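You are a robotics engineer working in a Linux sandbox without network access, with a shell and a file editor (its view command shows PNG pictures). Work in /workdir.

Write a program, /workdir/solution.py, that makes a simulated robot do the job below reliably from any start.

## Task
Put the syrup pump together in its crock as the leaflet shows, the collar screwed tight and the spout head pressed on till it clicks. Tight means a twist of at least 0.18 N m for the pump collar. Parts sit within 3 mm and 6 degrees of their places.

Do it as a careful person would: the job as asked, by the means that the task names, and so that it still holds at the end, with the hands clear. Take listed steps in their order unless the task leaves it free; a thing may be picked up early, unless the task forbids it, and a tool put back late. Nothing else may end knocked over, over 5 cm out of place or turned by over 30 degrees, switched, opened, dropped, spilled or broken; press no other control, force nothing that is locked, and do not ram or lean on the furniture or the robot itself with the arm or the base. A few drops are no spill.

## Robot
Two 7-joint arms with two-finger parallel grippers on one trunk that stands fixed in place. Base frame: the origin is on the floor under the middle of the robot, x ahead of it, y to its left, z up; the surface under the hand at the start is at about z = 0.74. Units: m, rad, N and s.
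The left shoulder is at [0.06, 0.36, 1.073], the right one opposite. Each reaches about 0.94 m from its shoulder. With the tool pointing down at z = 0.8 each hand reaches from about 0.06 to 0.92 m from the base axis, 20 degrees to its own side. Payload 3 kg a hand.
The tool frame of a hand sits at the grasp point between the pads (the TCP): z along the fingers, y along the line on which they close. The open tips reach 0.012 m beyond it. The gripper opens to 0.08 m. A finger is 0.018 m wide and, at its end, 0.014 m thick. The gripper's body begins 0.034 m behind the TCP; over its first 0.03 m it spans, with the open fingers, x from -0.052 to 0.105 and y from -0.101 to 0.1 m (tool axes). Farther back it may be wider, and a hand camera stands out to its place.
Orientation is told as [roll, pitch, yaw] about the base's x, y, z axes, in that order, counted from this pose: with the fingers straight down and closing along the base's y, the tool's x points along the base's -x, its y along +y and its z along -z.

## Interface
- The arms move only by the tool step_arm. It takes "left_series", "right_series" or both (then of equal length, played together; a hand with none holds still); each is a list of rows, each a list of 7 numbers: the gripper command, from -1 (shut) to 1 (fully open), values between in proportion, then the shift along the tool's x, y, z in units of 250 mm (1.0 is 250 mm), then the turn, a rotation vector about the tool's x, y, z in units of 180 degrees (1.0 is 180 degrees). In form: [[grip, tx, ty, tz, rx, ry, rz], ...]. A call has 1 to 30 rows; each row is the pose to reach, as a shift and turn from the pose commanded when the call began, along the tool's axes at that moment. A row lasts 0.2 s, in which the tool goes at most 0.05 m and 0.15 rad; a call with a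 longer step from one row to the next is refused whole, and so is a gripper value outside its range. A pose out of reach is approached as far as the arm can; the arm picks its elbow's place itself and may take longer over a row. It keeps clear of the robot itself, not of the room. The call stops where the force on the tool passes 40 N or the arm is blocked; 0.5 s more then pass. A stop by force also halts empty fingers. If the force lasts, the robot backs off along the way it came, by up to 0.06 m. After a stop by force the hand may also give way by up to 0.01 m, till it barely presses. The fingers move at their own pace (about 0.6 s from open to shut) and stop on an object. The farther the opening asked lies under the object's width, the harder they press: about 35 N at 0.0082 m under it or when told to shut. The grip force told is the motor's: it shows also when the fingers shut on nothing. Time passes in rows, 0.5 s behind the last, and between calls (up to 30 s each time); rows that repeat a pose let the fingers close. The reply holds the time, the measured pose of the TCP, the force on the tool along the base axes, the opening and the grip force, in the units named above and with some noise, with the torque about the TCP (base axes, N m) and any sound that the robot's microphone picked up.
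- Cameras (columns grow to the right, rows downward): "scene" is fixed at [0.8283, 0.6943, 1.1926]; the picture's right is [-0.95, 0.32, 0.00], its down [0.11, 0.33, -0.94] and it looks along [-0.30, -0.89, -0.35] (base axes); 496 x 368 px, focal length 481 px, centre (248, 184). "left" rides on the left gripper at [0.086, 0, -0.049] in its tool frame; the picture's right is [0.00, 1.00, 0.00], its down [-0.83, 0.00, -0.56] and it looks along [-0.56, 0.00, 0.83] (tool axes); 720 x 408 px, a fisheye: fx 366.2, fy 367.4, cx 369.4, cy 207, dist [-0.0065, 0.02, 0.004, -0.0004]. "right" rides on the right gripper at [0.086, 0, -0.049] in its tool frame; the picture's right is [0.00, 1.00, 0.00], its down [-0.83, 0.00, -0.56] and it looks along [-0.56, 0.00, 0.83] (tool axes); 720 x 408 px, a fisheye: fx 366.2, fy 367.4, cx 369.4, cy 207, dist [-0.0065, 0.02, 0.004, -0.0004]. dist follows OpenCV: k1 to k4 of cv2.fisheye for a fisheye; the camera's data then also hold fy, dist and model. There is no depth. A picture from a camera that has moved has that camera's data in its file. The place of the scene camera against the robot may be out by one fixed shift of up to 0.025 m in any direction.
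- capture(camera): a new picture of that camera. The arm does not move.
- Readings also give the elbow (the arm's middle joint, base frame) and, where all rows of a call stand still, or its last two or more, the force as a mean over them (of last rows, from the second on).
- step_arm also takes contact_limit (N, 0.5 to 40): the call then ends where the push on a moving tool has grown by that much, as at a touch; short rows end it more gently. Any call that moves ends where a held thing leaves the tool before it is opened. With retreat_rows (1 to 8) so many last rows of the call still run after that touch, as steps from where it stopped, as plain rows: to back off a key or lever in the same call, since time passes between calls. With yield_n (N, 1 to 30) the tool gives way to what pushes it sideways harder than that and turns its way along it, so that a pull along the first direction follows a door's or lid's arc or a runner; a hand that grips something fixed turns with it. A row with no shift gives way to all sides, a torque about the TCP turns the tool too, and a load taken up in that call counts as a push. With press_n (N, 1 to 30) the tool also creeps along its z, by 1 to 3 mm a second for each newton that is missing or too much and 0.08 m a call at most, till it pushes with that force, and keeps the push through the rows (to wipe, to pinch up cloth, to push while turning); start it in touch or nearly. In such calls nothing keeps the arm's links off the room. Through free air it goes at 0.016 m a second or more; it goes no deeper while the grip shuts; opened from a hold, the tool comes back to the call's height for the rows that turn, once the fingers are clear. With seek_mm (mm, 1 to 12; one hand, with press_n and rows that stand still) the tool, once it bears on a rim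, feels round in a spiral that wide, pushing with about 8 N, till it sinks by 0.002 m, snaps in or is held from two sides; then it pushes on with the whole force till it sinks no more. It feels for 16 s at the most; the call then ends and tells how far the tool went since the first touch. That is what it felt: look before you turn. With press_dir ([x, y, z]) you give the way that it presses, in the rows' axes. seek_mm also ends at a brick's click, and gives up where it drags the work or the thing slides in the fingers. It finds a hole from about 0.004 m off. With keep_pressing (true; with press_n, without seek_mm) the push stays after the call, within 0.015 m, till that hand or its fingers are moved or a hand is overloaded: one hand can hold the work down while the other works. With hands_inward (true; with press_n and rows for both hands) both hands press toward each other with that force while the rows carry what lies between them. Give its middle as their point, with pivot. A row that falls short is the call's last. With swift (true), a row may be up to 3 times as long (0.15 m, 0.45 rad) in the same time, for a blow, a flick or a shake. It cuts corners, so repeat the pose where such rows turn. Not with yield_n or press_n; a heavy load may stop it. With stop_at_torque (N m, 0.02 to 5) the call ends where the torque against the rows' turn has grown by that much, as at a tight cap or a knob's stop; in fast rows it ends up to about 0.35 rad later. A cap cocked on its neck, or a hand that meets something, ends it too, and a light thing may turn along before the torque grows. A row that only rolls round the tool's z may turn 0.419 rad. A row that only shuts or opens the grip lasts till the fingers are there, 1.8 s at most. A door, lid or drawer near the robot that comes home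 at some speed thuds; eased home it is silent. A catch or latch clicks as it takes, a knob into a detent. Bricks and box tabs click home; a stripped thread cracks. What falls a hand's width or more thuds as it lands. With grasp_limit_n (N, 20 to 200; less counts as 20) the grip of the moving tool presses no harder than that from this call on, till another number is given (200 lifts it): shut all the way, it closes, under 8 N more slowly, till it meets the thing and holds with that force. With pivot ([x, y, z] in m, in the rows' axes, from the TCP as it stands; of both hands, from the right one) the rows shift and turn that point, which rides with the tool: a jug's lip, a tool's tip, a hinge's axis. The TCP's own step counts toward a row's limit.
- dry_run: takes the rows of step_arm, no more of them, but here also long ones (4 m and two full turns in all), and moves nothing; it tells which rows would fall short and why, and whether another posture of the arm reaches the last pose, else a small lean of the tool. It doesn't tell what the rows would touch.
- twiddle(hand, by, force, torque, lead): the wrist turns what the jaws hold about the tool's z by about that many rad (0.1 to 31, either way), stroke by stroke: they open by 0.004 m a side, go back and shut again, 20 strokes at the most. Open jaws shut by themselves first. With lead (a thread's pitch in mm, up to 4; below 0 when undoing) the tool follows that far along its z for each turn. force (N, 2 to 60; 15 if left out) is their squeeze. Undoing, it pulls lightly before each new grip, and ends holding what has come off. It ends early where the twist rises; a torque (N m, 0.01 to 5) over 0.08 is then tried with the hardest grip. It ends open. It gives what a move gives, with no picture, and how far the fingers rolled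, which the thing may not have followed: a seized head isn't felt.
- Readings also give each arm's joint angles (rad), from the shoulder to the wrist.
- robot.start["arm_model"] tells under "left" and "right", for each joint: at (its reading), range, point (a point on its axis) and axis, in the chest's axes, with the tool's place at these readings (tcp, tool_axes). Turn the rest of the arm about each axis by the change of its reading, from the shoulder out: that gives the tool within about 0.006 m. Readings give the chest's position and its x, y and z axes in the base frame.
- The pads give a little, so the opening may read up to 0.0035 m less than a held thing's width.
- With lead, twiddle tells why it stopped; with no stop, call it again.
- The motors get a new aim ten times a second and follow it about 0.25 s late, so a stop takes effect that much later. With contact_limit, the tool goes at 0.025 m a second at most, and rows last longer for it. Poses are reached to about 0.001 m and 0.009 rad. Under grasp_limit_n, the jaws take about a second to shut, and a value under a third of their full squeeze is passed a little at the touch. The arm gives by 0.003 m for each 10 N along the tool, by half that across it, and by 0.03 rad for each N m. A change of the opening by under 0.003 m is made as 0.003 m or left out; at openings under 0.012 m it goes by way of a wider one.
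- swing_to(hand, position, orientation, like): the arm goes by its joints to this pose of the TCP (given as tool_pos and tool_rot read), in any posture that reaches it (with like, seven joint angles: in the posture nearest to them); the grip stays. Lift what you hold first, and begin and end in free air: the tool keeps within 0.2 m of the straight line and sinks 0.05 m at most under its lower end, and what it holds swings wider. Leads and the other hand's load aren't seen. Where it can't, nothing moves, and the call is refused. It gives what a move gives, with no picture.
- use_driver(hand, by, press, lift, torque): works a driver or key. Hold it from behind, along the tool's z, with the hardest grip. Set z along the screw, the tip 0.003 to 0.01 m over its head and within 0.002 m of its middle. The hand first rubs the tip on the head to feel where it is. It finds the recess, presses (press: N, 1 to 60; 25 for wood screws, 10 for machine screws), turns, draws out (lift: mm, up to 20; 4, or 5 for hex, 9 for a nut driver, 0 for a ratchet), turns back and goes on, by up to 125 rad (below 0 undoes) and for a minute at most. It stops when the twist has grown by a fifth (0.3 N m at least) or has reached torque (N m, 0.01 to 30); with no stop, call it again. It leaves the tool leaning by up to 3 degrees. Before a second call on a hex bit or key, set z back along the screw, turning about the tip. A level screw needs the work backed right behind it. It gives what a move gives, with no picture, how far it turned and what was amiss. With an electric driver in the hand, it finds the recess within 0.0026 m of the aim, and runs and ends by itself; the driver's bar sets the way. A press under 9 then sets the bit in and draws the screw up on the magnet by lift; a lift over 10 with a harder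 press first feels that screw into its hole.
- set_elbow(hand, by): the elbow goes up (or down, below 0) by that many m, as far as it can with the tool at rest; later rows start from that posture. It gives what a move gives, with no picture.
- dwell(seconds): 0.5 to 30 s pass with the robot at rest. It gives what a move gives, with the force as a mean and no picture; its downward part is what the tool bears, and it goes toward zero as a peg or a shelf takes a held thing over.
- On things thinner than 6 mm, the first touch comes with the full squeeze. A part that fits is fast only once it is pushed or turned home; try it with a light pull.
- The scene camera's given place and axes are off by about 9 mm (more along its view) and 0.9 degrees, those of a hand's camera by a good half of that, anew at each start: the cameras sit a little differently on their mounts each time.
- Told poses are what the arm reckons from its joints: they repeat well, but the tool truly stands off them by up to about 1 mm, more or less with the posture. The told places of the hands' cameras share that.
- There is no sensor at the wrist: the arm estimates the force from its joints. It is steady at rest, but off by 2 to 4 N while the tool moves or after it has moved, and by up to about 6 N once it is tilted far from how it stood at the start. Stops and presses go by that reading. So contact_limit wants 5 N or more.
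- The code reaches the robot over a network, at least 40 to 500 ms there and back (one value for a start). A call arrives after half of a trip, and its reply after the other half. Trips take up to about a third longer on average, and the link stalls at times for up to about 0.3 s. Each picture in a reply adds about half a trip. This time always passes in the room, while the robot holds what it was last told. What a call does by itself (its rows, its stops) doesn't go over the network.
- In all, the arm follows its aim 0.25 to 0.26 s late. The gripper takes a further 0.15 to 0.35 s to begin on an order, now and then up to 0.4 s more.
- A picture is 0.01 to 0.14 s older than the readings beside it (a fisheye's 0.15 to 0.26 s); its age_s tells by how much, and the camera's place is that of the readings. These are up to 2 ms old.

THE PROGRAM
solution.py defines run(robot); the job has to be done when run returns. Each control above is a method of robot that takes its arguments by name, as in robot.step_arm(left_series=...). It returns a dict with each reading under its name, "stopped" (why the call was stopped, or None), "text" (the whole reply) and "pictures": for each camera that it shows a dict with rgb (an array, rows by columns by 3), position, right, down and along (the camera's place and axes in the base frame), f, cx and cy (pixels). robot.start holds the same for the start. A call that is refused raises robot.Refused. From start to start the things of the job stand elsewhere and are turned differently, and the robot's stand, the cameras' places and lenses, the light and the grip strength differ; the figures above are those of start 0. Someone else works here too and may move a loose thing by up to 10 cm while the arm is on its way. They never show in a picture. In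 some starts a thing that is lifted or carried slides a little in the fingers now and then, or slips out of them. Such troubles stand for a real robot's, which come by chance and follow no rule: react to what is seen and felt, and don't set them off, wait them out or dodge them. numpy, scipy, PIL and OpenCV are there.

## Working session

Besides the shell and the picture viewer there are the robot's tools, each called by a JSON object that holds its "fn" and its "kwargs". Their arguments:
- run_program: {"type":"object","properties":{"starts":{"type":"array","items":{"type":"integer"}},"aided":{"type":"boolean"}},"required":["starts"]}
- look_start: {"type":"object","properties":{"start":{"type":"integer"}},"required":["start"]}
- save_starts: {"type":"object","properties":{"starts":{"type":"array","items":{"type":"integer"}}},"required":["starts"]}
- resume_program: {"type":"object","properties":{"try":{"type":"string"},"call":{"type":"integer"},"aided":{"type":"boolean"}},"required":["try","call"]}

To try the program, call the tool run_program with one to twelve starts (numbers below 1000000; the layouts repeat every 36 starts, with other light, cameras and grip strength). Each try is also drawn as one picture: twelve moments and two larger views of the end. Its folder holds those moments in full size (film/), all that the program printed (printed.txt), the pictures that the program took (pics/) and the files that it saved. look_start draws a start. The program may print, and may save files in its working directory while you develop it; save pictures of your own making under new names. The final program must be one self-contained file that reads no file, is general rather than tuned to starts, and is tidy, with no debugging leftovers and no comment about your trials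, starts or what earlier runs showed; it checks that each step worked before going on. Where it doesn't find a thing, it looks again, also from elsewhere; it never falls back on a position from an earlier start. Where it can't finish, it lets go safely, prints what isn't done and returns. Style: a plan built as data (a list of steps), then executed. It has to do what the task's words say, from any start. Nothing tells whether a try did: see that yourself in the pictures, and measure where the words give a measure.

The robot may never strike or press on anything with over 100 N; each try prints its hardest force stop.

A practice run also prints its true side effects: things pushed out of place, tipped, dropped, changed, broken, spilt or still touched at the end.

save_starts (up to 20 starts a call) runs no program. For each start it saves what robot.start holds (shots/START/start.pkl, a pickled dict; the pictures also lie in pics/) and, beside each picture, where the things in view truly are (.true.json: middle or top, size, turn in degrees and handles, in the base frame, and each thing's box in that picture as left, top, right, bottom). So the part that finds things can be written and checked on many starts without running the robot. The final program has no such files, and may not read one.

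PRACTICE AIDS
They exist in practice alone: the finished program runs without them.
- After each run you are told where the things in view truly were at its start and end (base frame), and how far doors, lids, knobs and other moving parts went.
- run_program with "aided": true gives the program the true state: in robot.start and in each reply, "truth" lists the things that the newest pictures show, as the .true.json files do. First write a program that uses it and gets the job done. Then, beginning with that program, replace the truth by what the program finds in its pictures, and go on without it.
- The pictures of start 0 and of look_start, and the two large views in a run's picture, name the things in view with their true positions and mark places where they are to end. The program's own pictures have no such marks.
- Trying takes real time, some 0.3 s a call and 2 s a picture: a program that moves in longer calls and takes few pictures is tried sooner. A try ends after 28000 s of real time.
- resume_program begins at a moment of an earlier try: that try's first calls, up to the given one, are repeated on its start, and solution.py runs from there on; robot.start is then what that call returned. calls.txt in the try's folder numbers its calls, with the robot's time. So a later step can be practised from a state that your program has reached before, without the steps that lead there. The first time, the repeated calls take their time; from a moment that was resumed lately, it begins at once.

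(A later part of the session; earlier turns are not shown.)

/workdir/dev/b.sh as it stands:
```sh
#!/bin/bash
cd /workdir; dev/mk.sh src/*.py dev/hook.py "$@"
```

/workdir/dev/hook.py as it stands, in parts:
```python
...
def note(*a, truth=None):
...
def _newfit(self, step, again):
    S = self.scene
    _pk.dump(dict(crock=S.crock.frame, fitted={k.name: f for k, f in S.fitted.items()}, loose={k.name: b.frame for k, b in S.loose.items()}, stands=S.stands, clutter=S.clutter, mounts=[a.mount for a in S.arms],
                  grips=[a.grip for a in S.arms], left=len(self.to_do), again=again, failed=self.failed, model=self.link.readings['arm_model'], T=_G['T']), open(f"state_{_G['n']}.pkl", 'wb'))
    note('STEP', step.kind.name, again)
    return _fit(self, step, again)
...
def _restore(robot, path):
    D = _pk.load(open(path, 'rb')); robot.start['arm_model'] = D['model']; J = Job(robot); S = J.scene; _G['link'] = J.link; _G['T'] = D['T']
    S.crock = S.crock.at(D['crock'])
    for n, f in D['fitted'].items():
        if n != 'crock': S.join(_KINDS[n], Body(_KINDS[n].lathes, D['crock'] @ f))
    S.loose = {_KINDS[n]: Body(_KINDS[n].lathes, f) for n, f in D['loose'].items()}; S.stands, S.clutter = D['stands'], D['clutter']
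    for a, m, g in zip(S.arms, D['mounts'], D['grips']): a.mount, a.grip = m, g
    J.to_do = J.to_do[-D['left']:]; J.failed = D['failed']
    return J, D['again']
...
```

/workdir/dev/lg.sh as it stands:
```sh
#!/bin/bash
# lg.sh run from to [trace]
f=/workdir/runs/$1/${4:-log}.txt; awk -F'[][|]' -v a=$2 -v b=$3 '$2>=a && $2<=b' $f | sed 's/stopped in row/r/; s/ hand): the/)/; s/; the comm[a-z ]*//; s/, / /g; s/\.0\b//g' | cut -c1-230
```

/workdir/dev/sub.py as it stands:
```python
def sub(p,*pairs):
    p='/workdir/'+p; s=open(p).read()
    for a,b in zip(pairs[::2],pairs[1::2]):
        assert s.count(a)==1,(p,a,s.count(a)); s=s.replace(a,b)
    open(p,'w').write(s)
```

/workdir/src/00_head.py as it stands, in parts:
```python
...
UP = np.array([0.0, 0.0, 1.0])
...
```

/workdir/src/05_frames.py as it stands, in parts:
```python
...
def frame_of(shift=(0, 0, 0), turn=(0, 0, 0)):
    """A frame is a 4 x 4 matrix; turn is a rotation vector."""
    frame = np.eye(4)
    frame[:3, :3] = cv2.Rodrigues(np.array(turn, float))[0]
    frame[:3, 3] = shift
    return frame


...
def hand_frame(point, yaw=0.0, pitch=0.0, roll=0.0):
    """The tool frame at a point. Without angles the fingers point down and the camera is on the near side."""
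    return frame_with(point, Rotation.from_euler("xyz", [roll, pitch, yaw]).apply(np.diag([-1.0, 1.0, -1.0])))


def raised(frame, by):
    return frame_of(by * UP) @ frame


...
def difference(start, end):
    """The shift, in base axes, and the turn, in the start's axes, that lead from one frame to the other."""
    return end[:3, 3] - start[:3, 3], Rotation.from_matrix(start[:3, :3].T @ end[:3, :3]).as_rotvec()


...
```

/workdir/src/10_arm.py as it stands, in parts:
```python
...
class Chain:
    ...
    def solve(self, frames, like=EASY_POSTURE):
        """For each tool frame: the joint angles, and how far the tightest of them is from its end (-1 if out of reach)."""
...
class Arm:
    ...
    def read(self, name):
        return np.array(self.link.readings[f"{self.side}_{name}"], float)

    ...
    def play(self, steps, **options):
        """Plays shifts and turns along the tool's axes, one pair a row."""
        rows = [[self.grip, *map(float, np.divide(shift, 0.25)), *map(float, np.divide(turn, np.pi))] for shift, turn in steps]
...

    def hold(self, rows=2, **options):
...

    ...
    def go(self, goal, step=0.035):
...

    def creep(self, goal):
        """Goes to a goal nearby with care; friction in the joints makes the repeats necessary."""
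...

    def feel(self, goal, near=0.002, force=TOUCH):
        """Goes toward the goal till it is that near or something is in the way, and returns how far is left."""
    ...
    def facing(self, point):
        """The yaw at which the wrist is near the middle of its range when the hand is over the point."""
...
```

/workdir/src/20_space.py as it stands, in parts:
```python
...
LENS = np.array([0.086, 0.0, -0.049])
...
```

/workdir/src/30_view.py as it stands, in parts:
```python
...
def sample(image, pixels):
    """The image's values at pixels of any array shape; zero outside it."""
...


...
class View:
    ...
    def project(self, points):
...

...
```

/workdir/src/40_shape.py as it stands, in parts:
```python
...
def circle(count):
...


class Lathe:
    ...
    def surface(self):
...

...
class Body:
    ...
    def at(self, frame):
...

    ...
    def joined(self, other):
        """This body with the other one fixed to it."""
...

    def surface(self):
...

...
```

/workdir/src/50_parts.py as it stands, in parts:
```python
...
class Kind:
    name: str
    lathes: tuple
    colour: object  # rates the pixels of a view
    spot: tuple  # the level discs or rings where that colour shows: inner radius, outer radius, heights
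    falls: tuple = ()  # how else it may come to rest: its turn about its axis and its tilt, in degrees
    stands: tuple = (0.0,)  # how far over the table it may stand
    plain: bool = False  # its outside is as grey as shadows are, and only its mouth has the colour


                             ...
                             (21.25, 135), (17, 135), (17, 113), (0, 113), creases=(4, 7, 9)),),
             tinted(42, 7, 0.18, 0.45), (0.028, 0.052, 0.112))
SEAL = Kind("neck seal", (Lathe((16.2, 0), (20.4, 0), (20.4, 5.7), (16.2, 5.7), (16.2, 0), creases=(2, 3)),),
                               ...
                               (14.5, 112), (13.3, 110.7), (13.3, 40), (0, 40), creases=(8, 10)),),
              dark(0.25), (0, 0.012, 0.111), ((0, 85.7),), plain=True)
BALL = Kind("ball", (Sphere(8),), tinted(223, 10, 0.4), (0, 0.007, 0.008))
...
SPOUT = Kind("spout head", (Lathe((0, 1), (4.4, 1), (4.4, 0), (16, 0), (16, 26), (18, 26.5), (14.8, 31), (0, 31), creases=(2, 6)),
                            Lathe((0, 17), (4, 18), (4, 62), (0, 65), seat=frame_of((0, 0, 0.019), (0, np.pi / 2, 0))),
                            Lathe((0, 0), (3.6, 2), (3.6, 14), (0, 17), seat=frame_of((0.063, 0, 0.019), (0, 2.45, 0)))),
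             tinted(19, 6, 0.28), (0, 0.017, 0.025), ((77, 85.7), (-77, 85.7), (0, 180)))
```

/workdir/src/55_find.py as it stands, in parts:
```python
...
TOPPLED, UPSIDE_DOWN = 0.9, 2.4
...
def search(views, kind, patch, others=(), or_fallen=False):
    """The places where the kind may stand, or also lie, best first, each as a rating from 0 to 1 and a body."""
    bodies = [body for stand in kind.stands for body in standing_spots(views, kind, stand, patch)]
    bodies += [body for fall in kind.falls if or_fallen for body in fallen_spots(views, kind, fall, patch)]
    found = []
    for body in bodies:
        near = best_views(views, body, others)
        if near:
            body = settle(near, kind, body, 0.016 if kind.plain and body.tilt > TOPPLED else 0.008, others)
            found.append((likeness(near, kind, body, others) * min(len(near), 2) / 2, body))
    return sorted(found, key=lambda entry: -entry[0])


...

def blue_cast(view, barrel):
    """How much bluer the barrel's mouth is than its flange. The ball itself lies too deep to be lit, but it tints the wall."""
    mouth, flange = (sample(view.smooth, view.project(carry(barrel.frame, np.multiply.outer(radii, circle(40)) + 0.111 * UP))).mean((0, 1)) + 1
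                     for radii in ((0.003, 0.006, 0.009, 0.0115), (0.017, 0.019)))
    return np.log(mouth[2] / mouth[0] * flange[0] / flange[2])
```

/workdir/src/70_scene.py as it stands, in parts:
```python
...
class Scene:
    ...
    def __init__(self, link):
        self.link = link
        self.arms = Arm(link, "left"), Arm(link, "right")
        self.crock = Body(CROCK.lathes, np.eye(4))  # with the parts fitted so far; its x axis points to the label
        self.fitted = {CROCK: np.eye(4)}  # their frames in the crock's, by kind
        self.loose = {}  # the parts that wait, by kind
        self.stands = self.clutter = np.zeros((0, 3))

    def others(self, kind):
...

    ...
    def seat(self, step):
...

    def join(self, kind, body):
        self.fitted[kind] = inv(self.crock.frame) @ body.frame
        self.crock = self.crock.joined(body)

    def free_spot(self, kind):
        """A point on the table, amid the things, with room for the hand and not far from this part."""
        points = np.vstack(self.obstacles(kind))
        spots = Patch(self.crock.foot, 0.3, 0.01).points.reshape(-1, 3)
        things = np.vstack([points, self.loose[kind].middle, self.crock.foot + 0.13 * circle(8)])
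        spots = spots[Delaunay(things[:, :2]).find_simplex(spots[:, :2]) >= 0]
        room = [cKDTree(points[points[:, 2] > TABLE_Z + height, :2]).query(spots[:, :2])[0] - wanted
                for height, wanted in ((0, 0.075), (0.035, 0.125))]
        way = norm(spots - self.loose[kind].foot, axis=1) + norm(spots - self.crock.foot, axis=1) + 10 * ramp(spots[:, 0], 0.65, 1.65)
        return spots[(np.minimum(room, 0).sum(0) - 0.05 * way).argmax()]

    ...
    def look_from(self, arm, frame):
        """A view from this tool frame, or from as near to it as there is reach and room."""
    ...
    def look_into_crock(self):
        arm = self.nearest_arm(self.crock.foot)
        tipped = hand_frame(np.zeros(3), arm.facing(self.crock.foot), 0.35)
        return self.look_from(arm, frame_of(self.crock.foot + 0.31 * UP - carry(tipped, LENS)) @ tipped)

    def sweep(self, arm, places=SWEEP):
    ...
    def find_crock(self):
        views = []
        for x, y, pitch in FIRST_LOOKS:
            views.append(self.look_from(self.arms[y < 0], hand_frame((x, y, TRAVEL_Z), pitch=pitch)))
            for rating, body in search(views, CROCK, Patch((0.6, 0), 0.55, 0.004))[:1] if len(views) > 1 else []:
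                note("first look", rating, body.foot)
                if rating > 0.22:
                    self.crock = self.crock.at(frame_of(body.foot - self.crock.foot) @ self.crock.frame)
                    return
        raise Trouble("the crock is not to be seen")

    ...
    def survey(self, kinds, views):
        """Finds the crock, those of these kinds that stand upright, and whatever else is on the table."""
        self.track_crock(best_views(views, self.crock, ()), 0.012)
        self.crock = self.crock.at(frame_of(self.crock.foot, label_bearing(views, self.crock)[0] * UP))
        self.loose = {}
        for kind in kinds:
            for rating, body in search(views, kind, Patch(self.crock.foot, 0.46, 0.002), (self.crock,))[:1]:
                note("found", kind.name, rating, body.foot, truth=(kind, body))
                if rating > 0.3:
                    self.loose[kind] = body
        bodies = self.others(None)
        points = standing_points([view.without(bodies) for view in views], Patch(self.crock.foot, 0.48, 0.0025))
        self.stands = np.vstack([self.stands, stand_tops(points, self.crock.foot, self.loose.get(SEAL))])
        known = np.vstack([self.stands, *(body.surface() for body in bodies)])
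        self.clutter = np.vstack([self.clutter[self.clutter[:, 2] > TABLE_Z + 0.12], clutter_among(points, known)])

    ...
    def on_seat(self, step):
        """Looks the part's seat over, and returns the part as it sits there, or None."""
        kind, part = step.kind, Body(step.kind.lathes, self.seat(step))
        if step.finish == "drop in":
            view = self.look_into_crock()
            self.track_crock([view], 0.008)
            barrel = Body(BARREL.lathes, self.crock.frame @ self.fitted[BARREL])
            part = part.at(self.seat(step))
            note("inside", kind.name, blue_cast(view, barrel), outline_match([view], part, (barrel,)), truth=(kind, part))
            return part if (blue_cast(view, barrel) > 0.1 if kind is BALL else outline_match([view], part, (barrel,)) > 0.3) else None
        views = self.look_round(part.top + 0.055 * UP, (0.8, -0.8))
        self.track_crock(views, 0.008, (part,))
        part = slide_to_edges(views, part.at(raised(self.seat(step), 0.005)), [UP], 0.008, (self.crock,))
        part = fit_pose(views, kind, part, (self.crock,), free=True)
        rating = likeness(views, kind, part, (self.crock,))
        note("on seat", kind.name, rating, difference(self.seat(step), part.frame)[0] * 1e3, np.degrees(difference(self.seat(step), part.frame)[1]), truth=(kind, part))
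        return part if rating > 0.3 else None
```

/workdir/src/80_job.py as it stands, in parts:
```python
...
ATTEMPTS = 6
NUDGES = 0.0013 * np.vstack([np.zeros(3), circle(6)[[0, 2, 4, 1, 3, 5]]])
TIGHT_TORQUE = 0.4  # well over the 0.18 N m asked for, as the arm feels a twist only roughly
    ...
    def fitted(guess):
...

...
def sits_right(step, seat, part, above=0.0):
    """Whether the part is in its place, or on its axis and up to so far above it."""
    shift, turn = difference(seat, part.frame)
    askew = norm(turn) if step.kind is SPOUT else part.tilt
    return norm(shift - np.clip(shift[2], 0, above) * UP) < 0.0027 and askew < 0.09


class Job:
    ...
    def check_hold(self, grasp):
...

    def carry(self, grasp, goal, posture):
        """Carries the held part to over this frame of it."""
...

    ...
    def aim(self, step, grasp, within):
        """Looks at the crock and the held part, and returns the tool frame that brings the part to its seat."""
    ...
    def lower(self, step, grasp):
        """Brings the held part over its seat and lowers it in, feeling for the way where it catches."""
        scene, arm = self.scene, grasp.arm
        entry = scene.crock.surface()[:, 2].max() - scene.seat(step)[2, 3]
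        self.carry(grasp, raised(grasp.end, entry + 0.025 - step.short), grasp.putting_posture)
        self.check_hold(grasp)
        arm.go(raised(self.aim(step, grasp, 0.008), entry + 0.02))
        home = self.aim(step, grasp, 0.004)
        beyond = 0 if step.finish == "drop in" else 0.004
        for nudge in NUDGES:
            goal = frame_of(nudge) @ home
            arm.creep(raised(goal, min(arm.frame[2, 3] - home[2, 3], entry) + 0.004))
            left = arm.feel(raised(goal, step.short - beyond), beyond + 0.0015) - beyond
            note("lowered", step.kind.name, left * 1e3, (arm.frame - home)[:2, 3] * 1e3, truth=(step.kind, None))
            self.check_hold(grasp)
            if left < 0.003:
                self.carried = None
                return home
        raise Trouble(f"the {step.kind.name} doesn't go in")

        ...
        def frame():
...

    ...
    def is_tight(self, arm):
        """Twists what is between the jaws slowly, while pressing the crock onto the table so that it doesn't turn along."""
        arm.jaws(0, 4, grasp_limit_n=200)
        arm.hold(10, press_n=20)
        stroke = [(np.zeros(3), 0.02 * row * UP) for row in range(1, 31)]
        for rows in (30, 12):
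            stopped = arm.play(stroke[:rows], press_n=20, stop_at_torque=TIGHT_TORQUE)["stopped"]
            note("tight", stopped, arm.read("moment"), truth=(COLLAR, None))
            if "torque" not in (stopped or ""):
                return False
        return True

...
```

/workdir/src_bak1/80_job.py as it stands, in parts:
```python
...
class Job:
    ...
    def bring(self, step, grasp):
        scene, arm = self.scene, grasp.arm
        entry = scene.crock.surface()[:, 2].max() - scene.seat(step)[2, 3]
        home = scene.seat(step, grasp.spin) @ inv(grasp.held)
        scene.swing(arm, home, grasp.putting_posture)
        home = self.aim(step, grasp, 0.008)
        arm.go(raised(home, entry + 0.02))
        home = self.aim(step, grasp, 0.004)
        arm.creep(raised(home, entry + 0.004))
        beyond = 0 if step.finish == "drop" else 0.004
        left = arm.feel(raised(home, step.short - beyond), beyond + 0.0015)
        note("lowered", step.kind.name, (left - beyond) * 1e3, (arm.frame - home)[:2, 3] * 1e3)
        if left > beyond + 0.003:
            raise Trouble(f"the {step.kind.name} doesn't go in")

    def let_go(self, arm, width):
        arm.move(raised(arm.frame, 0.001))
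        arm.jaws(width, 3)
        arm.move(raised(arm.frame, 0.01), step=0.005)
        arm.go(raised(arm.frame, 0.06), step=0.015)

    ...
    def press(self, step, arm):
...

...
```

```bash
cd /workdir && for r in 016 017 018 019 020 021; do echo == $r; wc -l < runs/${r}_start27/printed.txt; tail -n 22 runs/${r}_start27/printed.txt | cut -c1-170; done 2>/dev/null | head -130
```

```text
== 016
18
[297] tw p=[0.6368, -0.0002, 0.8981] F=[-1.0, -0.7, -1.0] Mz=-0.28 w=0.0689 g=0.1 fingers rolled: 3.002 strokes: 3
   T g0 pump plunger [0.636, 0.0, 0.89] tilt 0 yaw -156.0 [0.851, 0.93]
   T g0 pump collar [0.636, 0.0, 0.88] tilt 0 yaw -165.0 [0.868, 0.892]
   T g0 syrup crock [0.636, 0.0, 0.809] tilt 0 yaw -135.0 [0.74, 0.878]
[321] tw p=[0.6358, 0.0021, 0.8982] F=[-1.0, -0.7, 0.0] Mz=-0.21 w=0.0683 g=0.0 fingers rolled: 0.925 strokes: 3 stopped: the twist at the wrist rose to the torque asked 
   T g1 pump plunger [0.634, 0.002, 0.89] tilt 0 yaw -158.0 [0.85, 0.929]
   T g1 pump collar [0.635, 0.001, 0.879] tilt 0 yaw 131.0 [0.867, 0.891]
   T g1 syrup crock [0.635, 0.001, 0.809] tilt 0 yaw -146.0 [0.74, 0.878]
['clock: 320.7', 'chest position: [0.0, -0.0, 1.0732]', 'chest axes: [[1.0, 0.0, 0.0], [0.0, 1.0, 0.0], [0.0, 0.0, 1.0]]', 'fingers rolled: 0.925', 'strokes: 3', 'stopped
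[324] grip p=[0.6359, 0.0018, 0.8982] F=[-0.9, -1.2, 0.3] Mz=-0.16 w=0.053 g=28.1
[326] turn 0.347 0.345 p=[0.6363, 0.0016, 0.8981] F=[1.1, 2.2, 1.1] Mz=-0.26 w=0.053 g=27.5
[328] turn 0.333 0.330 p=[0.6361, 0.0017, 0.8981] F=[-1.7, -2.2, 1.8] Mz=0.0 w=0.053 g=28.2
[330] turn 0.316 0.315 p=[0.6364, 0.0015, 0.8979] F=[1.7, -2.4, 0.4] Mz=-0.23 w=0.053 g=27.8
[332] turn 0.302 0.300 p=[0.6361, 0.001, 0.8978] F=[-0.3, -2.9, 0.5] Mz=-0.13 w=0.053 g=27.3
[334] turn 0.288 0.285 p=[0.636, 0.0014, 0.898] F=[-0.7, -3.7, 0.6] Mz=0.03 w=0.053 g=27.8
   T h0 pump collar [0.635, 0.001, 0.879] tilt 0 yaw 127.0 [0.867, 0.891]
   T h0 syrup crock [0.635, 0.001, 0.809] tilt 0 yaw -150.0 [0.74, 0.878]
[335] open p=[0.6356, 0.0023, 0.8979] F=[-0.6, -0.8, -0.1] Mz=-0.19 w=0.0701 g=0.1
== 017
10
[325] grip p=[0.636, 0.0019, 0.898] F=[-0.6, -1.0, 0.1] Mz=-0.09 w=0.053 g=27.6
[328] press p=[0.636, 0.0019, 0.8979] F=[-7.2, -5.8, 16.0] Mz=-0.1 w=0.053 g=28.3
   T h pump plunger [0.634, 0.002, 0.89] tilt 0 yaw -158.0 [0.85, 0.929]
   T h pump collar [0.635, 0.001, 0.879] tilt 0 yaw 131.0 [0.867, 0.891]
   T h syrup crock [0.635, 0.001, 0.809] tilt 0 yaw -146.0 [0.74, 0.878]
[330] turn 0.328 stopped in row 7 (right hand): the torque grew by the amount asked; the commanded pose is now the measured one p=[0.6363, 0.0023, 0.8976] F=[0.2, 0.3, -0
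   T h0 pump plunger [0.634, 0.002, 0.89] tilt 0 yaw -159.0 [0.85, 0.929]
   T h0 pump collar [0.635, 0.002, 0.879] tilt 0 yaw 130.0 [0.867, 0.891]
   T h0 syrup crock [0.635, 0.002, 0.809] tilt 0 yaw -146.0 [0.74, 0.878]
[332] open p=[0.6363, 0.0022, 0.8975] F=[-0.4, -1.0, -0.4] Mz=-0.29 w=0.0703 g=0.1
== 018
34
   T h3 syrup crock [0.636, 0.002, 0.809] tilt 0 yaw -147.0 [0.74, 0.878]
[334] turn 0.306 None p=[0.6375, 0.0033, 0.8977] F=[-6.4, -6.7, 23.7] Mz=0.26 w=0.053 g=27.9
[335] turn 0.297 None p=[0.6376, 0.0033, 0.8977] F=[-4.0, -3.9, 25.3] Mz=0.28 w=0.053 g=28.0
   T h5 pump collar [0.636, 0.003, 0.879] tilt 0 yaw 128.0 [0.867, 0.891]
   T h5 syrup crock [0.636, 0.003, 0.809] tilt 0 yaw -148.0 [0.74, 0.878]
[337] turn 0.286 None p=[0.6377, 0.0033, 0.8977] F=[-5.0, -4.6, 26.3] Mz=-0.16 w=0.053 g=27.9
[338] turn 0.278 None p=[0.6379, 0.0033, 0.8977] F=[-4.1, -3.4, 24.2] Mz=0.74 w=0.053 g=28.2
   T h7 pump collar [0.636, 0.003, 0.879] tilt 0 yaw 127.0 [0.867, 0.891]
   T h7 syrup crock [0.636, 0.003, 0.809] tilt 0 yaw -148.0 [0.74, 0.878]
[339] turn 0.267 None p=[0.6381, 0.0032, 0.8977] F=[-5.0, -4.5, 27.1] Mz=-0.17 w=0.053 g=28.3
[341] turn 0.258 None p=[0.6382, 0.0032, 0.8977] F=[-5.9, -3.1, 26.4] Mz=-0.03 w=0.0532 g=27.8
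   T h9 pump collar [0.636, 0.003, 0.879] tilt 0 yaw 126.0 [0.867, 0.891]
   T h9 syrup crock [0.636, 0.003, 0.809] tilt 0 yaw -148.0 [0.74, 0.878]
[342] turn 0.243 None p=[0.6384, 0.0032, 0.8977] F=[-0.8, -2.3, 23.8] Mz=0.62 w=0.0532 g=28.4
[343] turn 0.234 None p=[0.6385, 0.0032, 0.8977] F=[-1.5, -1.2, 23.0] Mz=0.66 w=0.0532 g=28.1
   T h11 pump collar [0.637, 0.003, 0.879] tilt 0 yaw 125.0 [0.867, 0.891]
   T h11 syrup crock [0.637, 0.003, 0.809] tilt 0 yaw -149.0 [0.74, 0.878]
[344] turn 0.220 None p=[0.6387, 0.0032, 0.8976] F=[-2.2, -5.5, 23.3] Mz=0.48 w=0.0533 g=27.6
[346] turn 0.206 None p=[0.6387, 0.0032, 0.8976] F=[-3.2, -3.1, 26.6] Mz=0.05 w=0.0533 g=27.5
   T h13 pump collar [0.637, 0.003, 0.879] tilt 0 yaw 124.0 [0.867, 0.891]
   T h13 syrup crock [0.637, 0.003, 0.809] tilt 0 yaw -149.0 [0.74, 0.878]
[347] open p=[0.6372, 0.0075, 0.8953] F=[-1.3, 0.4, 2.2] Mz=-0.2 w=0.0703 g=0.0 stops so far: 1, the hardest at 50 N stopped in row 2 (right hand): the force on the tool 
== 019
32
   T l syrup crock [0.635, 0.002, 0.81] tilt 0 yaw -146.0 [0.741, 0.88]
down yaw 0.360 F [0.6, 0.8, 1.1] M [0.04, 0.03, -0.24] None []
press yaw 0.361 F [-10.4, -4.7, 24.0] M [-0.05, 0.22, -0.04] None []
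turn 0.3 yaw 0.353 F [-5.6, -1.7, 0.1] M [0.21, 0.35, -0.13] stopped in row 3 (right hand): the torque grew by the amount asked; the commanded pose is now the measured on
   T h0 pump collar [0.636, 0.003, 0.879] tilt 0 yaw 131.0 [0.867, 0.891]
   T h0 syrup crock [0.636, 0.003, 0.809] tilt 0 yaw -145.0 [0.74, 0.878]
turn 0.45 yaw 0.131 F [-2.6, -1.0, 1.0] M [-0.17, 0.26, -0.06] stopped in row 16 (right hand): the torque grew by the amount asked; the commanded pose is now the measured
   T h1 pump collar [0.64, 0.007, 0.879] tilt 0 yaw 118.0 [0.867, 0.891]
   T h1 syrup crock [0.64, 0.007, 0.809] tilt 0 yaw -157.0 [0.74, 0.878]
turn 0.6 yaw -0.002 F [-3.8, -1.5, 1.2] M [0.5, -0.03, -0.23] stopped in row 12 (right hand): the torque grew by the amount asked; the commanded pose is now the measured 
   T h2 pump collar [0.642, 0.011, 0.879] tilt 0 yaw 111.0 [0.867, 0.891]
   T h2 syrup crock [0.642, 0.011, 0.809] tilt 0 yaw -163.0 [0.74, 0.878]
turn 0.8 yaw -0.194 F [-1.5, -0.1, 1.5] M [0.31, 0.24, -0.04] stopped in row 16 (right hand): the torque grew by the amount asked; the commanded pose is now the measured 
   T h3 pump collar [0.644, 0.014, 0.879] tilt 0 yaw 101.0 [0.867, 0.891]
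   T h3 syrup crock [0.644, 0.014, 0.809] tilt 0 yaw -172.0 [0.74, 0.878]
turn 1.0 yaw -0.442 F [1.3, 0.7, 0.6] M [-0.14, 0.44, -0.1] stopped in row 19 (right hand): the torque grew by the amount asked; the commanded pose is now the measured on
   T h4 pump collar [0.644, 0.016, 0.879] tilt 0 yaw 97.0 [0.867, 0.891]
   T h4 syrup crock [0.644, 0.016, 0.809] tilt 0 yaw -175.0 [0.74, 0.878]
turn 1.3 yaw -0.719 F [-3.4, -9.5, 22.7] M [0.21, 0.06, 0.61] None []
   T h5 pump collar [0.644, 0.018, 0.879] tilt 0 yaw 93.0 [0.867, 0.891]
   T h5 syrup crock [0.644, 0.018, 0.809] tilt 0 yaw -178.0 [0.74, 0.878]
[386] open p=[0.6524, 0.0107, 0.8977] F=[-0.8, 0.0, 0.7] Mz=-0.19 w=0.0703 g=0.1
== 020
11
choose portion ring right [ 0.311  -0.032   0.7545  0.      0.      0.9176] clear 0.033
   T ring_0 portion ring [0.311, -0.032, 0.747] tilt 0 yaw -67.0 [0.74, 0.755]
[334] shut p=[0.3103, -0.0321, 0.7538] F=[-0.3, 0.6, -0.2] Mz=-0.13 w=0.0254 g=28.5
   T ring_1 portion ring [0.311, -0.032, 0.768] tilt 0 yaw -67.0 [0.76, 0.775]
   T r2 pump plunger [0.634, 0.002, 0.89] tilt 0 yaw -158.0 [0.85, 0.929]
   T r2 portion ring [0.635, 0.002, 0.945] tilt 0 yaw -87.0 [0.938, 0.953]
[347] in p=[0.6352, 0.0017, 0.9054] F=[-0.6, -0.4, 0.4] Mz=-0.16 w=0.0253 g=28.1 stopped in row 19 (right hand): the force on the tool changed by as much as was asked; th
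   T r3 pump plunger [0.634, 0.002, 0.89] tilt 0 yaw -158.0 [0.85, 0.929]
   T r3 portion ring [0.635, 0.002, 0.899] tilt 0 yaw -87.0 [0.891, 0.906]
   T r4 portion ring [0.635, 0.002, 0.899] tilt 0 yaw -87.0 [0.891, 0.906]
[ 0.4504 -0.1302  0.755 ] -2.705260340591211
== 021
27
   T r2 spout head [0.619, 0.025, 0.952] tilt 1 yaw -147.0 [0.936, 0.968]
[396] in p=[0.635, 0.0029, 0.9487] F=[-1.2, 0.3, -0.9] Mz=-0.28 w=0.0342 g=27.2 stopped in row 9 (right hand): the force on the tool changed by as much as was asked; the 
   T r3 pump plunger [0.635, 0.002, 0.89] tilt 1 yaw -158.0 [0.85, 0.93]
   T r3 spout head [0.62, 0.026, 0.941] tilt 1 yaw -147.0 [0.925, 0.957]
[399] press 10 p=[0.6351, 0.0027, 0.9461] F=[-1.3, 0.0, 8.6] Mz=-0.2 w=0.0343 g=28.9
   T w20 pump plunger [0.635, 0.002, 0.89] tilt 0 yaw -158.0 [0.85, 0.93]
   T w20 spout head [0.62, 0.026, 0.938] tilt 1 yaw -147.0 [0.922, 0.954]
[402] press 15 p=[0.6356, 0.0032, 0.9451] F=[-2.0, -0.9, 16.2] Mz=-0.16 w=0.0343 g=27.5
   T w21 pump plunger [0.635, 0.002, 0.89] tilt 1 yaw -158.0 [0.85, 0.93]
   T w21 spout head [0.62, 0.026, 0.937] tilt 1 yaw -147.0 [0.921, 0.953]
[405] press 20 p=[0.636, 0.003, 0.9445] F=[-3.6, -2.3, 20.1] Mz=-0.13 w=0.0343 g=27.5
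   T w22 pump plunger [0.635, 0.002, 0.89] tilt 1 yaw -158.0 [0.85, 0.93]
   T w22 spout head [0.621, 0.026, 0.937] tilt 1 yaw -147.0 [0.921, 0.953]
[408] press 25 p=[0.6358, 0.003, 0.9401] F=[-5.3, -4.0, 25.7] Mz=-0.06 w=0.0343 g=27.4 heard: snap
   T w23 pump plunger [0.635, 0.002, 0.89] tilt 1 yaw -158.0 [0.85, 0.93]
   T w23 spout head [0.621, 0.026, 0.932] tilt 1 yaw -147.0 [0.916, 0.948]
[411] press 30 p=[0.6359, 0.003, 0.94] F=[-6.4, -5.1, 29.5] Mz=-0.05 w=0.0343 g=27.8
   T w24 pump plunger [0.636, 0.002, 0.89] tilt 1 yaw -158.0 [0.85, 0.93]
   T w24 spout head [0.621, 0.026, 0.932] tilt 1 yaw -147.0 [0.916, 0.948]
   T r4 pump plunger [0.635, 0.001, 0.89] tilt 0 yaw -158.0 [0.85, 0.929]
   T r4 spout head [0.62, 0.025, 0.932] tilt 0 yaw -147.0 [0.917, 0.948]
   T r4 syrup crock [0.635, 0.001, 0.809] tilt 0 yaw -146.0 [0.74, 0.878]
```

```bash
cd /workdir && python3 - <<'E'
exec(open('/workdir/dev/sub.py').read())
s=open('/workdir/src/55_find.py').read()
s=s[:s.index('def blue_cast')]+'''def blue_patches(view, barrel):
    """How unevenly blue the barrel's bore is, in grey levels. The ball lies too deep to be lit, but it tints the wall."""
    mouth = barrel.top - 0.001 * UP + np.multiply.outer(np.arange(0.002, 0.012, 0.001), circle(40))
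    red, _, blue = sample(cv2.GaussianBlur(view.smooth, (0, 0), 2), view.project(mouth)).reshape(-1, 3).T
    return np.std(blue - np.polyval(np.polyfit(red, blue, 1), red))
'''
open('/workdir/src/55_find.py','w').write(s)
sub('src/55_find.py','0.016 if kind.plain and body.tilt > TOPPLED else 0.008','kind.vague')
sub('src/50_parts.py','''    plain: bool''','''    vague: float = 0.008  # how far off the first guess at its place may be
    plain: bool''','(0.028, 0.052, 0.112))','(0.028, 0.052, 0.112), vague=0.03)','plain=True','vague=0.016, plain=True')
sub('src/70_scene.py','''        self.fitted[kind] = inv(self.crock.frame) @ body.frame
        self.crock = self.crock.joined(body)
''','''        """Adds a fitted part to the crock. Its top shows best, so it is taken to reach straight down from there."""
        self.fitted[kind] = frame_of(carry(inv(self.crock.frame), body.top) - norm(body.top - body.foot) * UP)
        self.crock = self.crock.joined(body.at(self.crock.frame @ self.fitted[kind]))
''','''        things = np.vstack([points, self.loose[kind].middle, self.crock.foot + 0.13 * circle(8)])
        spots = spots[Delaunay(things[:, :2]).find_simplex(spots[:, :2]) >= 0]
''','''        spots = spots[Delaunay(self.on_table[:, :2]).find_simplex(spots[:, :2]) >= 0]
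''','''        self.stands = self.clutter = np.zeros((0, 3))
''','''        self.stands = self.clutter = self.on_table = np.zeros((0, 3))
''','''        bodies = self.others(None)
''','''        bodies = self.others(None)
        self.on_table = np.vstack([self.on_table, *(body.surface() for body in bodies)])
''','''        tipped = hand_frame(np.zeros(3), arm.facing(self.crock.foot), 0.35)
        return self.look_from(arm, frame_of(self.crock.foot + 0.31 * UP - carry(tipped, LENS)) @ tipped)
''','''        tipped = [hand_frame(np.zeros(3), arm.facing(self.crock.foot) + turn, 0.35) for turn in (0, 1, -1, 2, -2)]
        frames = np.array([frame_of(self.crock.foot + 0.31 * UP - carry(frame, LENS)) @ frame for frame in tipped])
        return self.look_from(arm, frames[np.minimum(arm.chain.solve(frames)[1], 0.36).argmax()])
''','if rating > 0.22:','if rating > 0.3:','kind.name, blue_cast(view, barrel)','kind.name, blue_patches(view, barrel)','blue_cast(view, barrel) > 0.1 ','blue_patches(view, barrel) > 1.15 ',
"difference(self.seat(step), part.frame)[0] * 1e3,","(part.top - part.at(self.seat(step)).top) * 1e3,")
sub('src/80_job.py','''    shift, turn = difference(seat, part.frame)
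    askew = norm(turn) if step.kind is SPOUT else part.tilt
''','''    shift = part.top - part.at(seat).top
    askew = norm(difference(seat, part.frame)[1]) if step.kind is SPOUT else part.tilt
''','NUDGES = 0.0013 * np.vstack','NUDGES = np.vstack','''        arm.go(raised(self.aim(step, grasp, 0.008), entry + 0.02))
        home = self.aim(step, grasp, 0.004)
        beyond = 0 if step.finish == "drop in" else 0.004
        for nudge in NUDGES:
            goal = frame_of(nudge) @ home
            arm.creep(raised(goal, min(arm.frame[2, 3] - home[2, 3], entry) + 0.004))
            left = arm.feel(raised(goal, step.short - beyond), beyond + 0.0015) - beyond
            note("lowered", step.kind.name, left * 1e3, (arm.frame - home)[:2, 3] * 1e3, truth=(step.kind, None))
            self.check_hold(grasp)
            if left < 0.003:
                self.carried = None
                return home
''','''        home = self.aim(step, grasp, 0.008)
        beyond = 0 if step.finish == "drop in" else 0.004
        for reach in (0.0013, 0.0026):
            arm.go(raised(home, entry + 0.02), step=0.01)
            home = self.aim(step, grasp, 0.004)
            for nudge in reach * NUDGES:
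                goal = frame_of(nudge) @ home
                arm.creep(raised(goal, min(arm.frame[2, 3] - home[2, 3], entry) + 0.004))
                left = arm.feel(raised(goal, step.short - beyond), beyond + 0.0015) - beyond
                note("lowered", step.kind.name, left * 1e3, (arm.frame - home)[:2, 3] * 1e3, truth=(step.kind, None))
                self.check_hold(grasp)
                if left < 0.003:
                    self.carried = None
                    return
''','''        arm.hold(10, press_n=20)
        stroke = [(np.zeros(3), 0.02 * row * UP) for row in range(1, 31)]
        for rows in (30, 12):
            stopped = arm.play(stroke[:rows], press_n=20, stop_at_torque=TIGHT_TORQUE)["stopped"]
''','''        for rows in (30, 20):
            arm.press(28)
            stroke = [(np.zeros(3), 0.02 * (row + 1) * UP) for row in range(rows)]
            stopped = arm.play(stroke, press_n=28, stop_at_torque=TIGHT_TORQUE)["stopped"]
''')
sub('dev/hook.py',"clutter=S.clutter, mounts","clutter=S.clutter, on_table=S.on_table, mounts","S.stands, S.clutter = D['stands'], D['clutter']","S.stands, S.clutter, S.on_table = D['stands'], D['clutter'], D['on_table']")
E
dev/b.sh; dev/lg.sh 040_start9 120 134 | cut -c1-220;  dev/lg.sh 040_start9 126 134 trace | cut -c1-220
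```

```text
[122|163|v27] confirm neck seal 0.8077 [0.5957 0.0993 0.756] || T [0.596 0.1 0.759] tilt 0 yaw -150 z [0.756 0.762] err [-0.3 -0.7 0]
[128|173|v27] shut neck seal 0.0387 18.6
[130|179|v27] holds neck seal 0.0177
[131|181|v27] carry 0.9037 0.8137 26
[133|189|v27]   stop step_arm r 4 (left) held thing left the toolNone [0.4261 -0.0603 0.7933] [1.8 0 -1.7] 0.0043
[133|189|v27] TROUBLE the left arm stopped: r 4 (left) held thing left the tool|| T [0.431 -0.09 0.745] tilt 172 yaw -7 z [0.739 0.752]
[126|169.6] step_arm 1  l [0.596 0.1 0.7696] [-0.001 0.004 -2.88] [0.9 0.1 -2.3] 0.058 0 Mz 0.08   T [0.596 0.1 0.759] 0 -150
[127|170.5] step_arm 1  l [0.5957 0.0986 0.7687] [0.005 -0.002 -2.881] [1.1 -0.1 -2.3] 0.058 0.1 Mz 0.09   T [0.596 0.1 0.759] 0 -150
[128|173] step_arm 4 grasp_limit_n=20 l [0.5957 0.0989 0.7687] [0.005 -0.002 -2.881] [1.5 -0.3 -2.4] 0.0387 18.6 Mz 0.13   T [0.596 0.1 0.759] 0 -150
[129|178.2] step_arm 23  l [0.5958 0.099 0.7757] [0.002 0 -2.879] [0.4 0.3 -2.1] 0.0177 18 Mz -0.13   T [0.597 0.1 0.766] 0 -150
[130|179.4] step_arm 3  l [0.5958 0.099 0.7756] [0.002 0 -2.879] [0.5 0.3 -2.1] 0.0177 17.8 Mz -0.14   T [0.597 0.1 0.766] 0 -150
[131|180.8] step_arm 4  l [0.5956 0.0989 0.7905] [0.002 0 -2.879] [1.6 -0.2 -2.3] 0.0177 17.9 Mz -0.13   T [0.596 0.1 0.78] 1 -150
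[132|187.6] step_arm 30  l [0.4261 -0.0611 0.903] [0.009 0 0.127] [1.2 0.4 -0.5] 0.0175 18.7 Mz -0.01   T [0.426 -0.061 0.893] 1 22
[133|189.1] step_arm 4  l [0.4261 -0.0603 0.7933] [0.01 -0.004 0.136] [1.8 0 -1.7] 0.0043 0.1 Mz 0.03 r 4 (left) held thing left the tool;   T [0.431 -0.09 0.745] 172 -7
[134|190.3] step_arm 3  l [0.4263 -0.0606 0.793] [0.009 -0.006 0.136] [2.1 -0.6 -2.2] 0 29.5 Mz 0.04   T [0.431 -0.09 0.743] 180 -8
```

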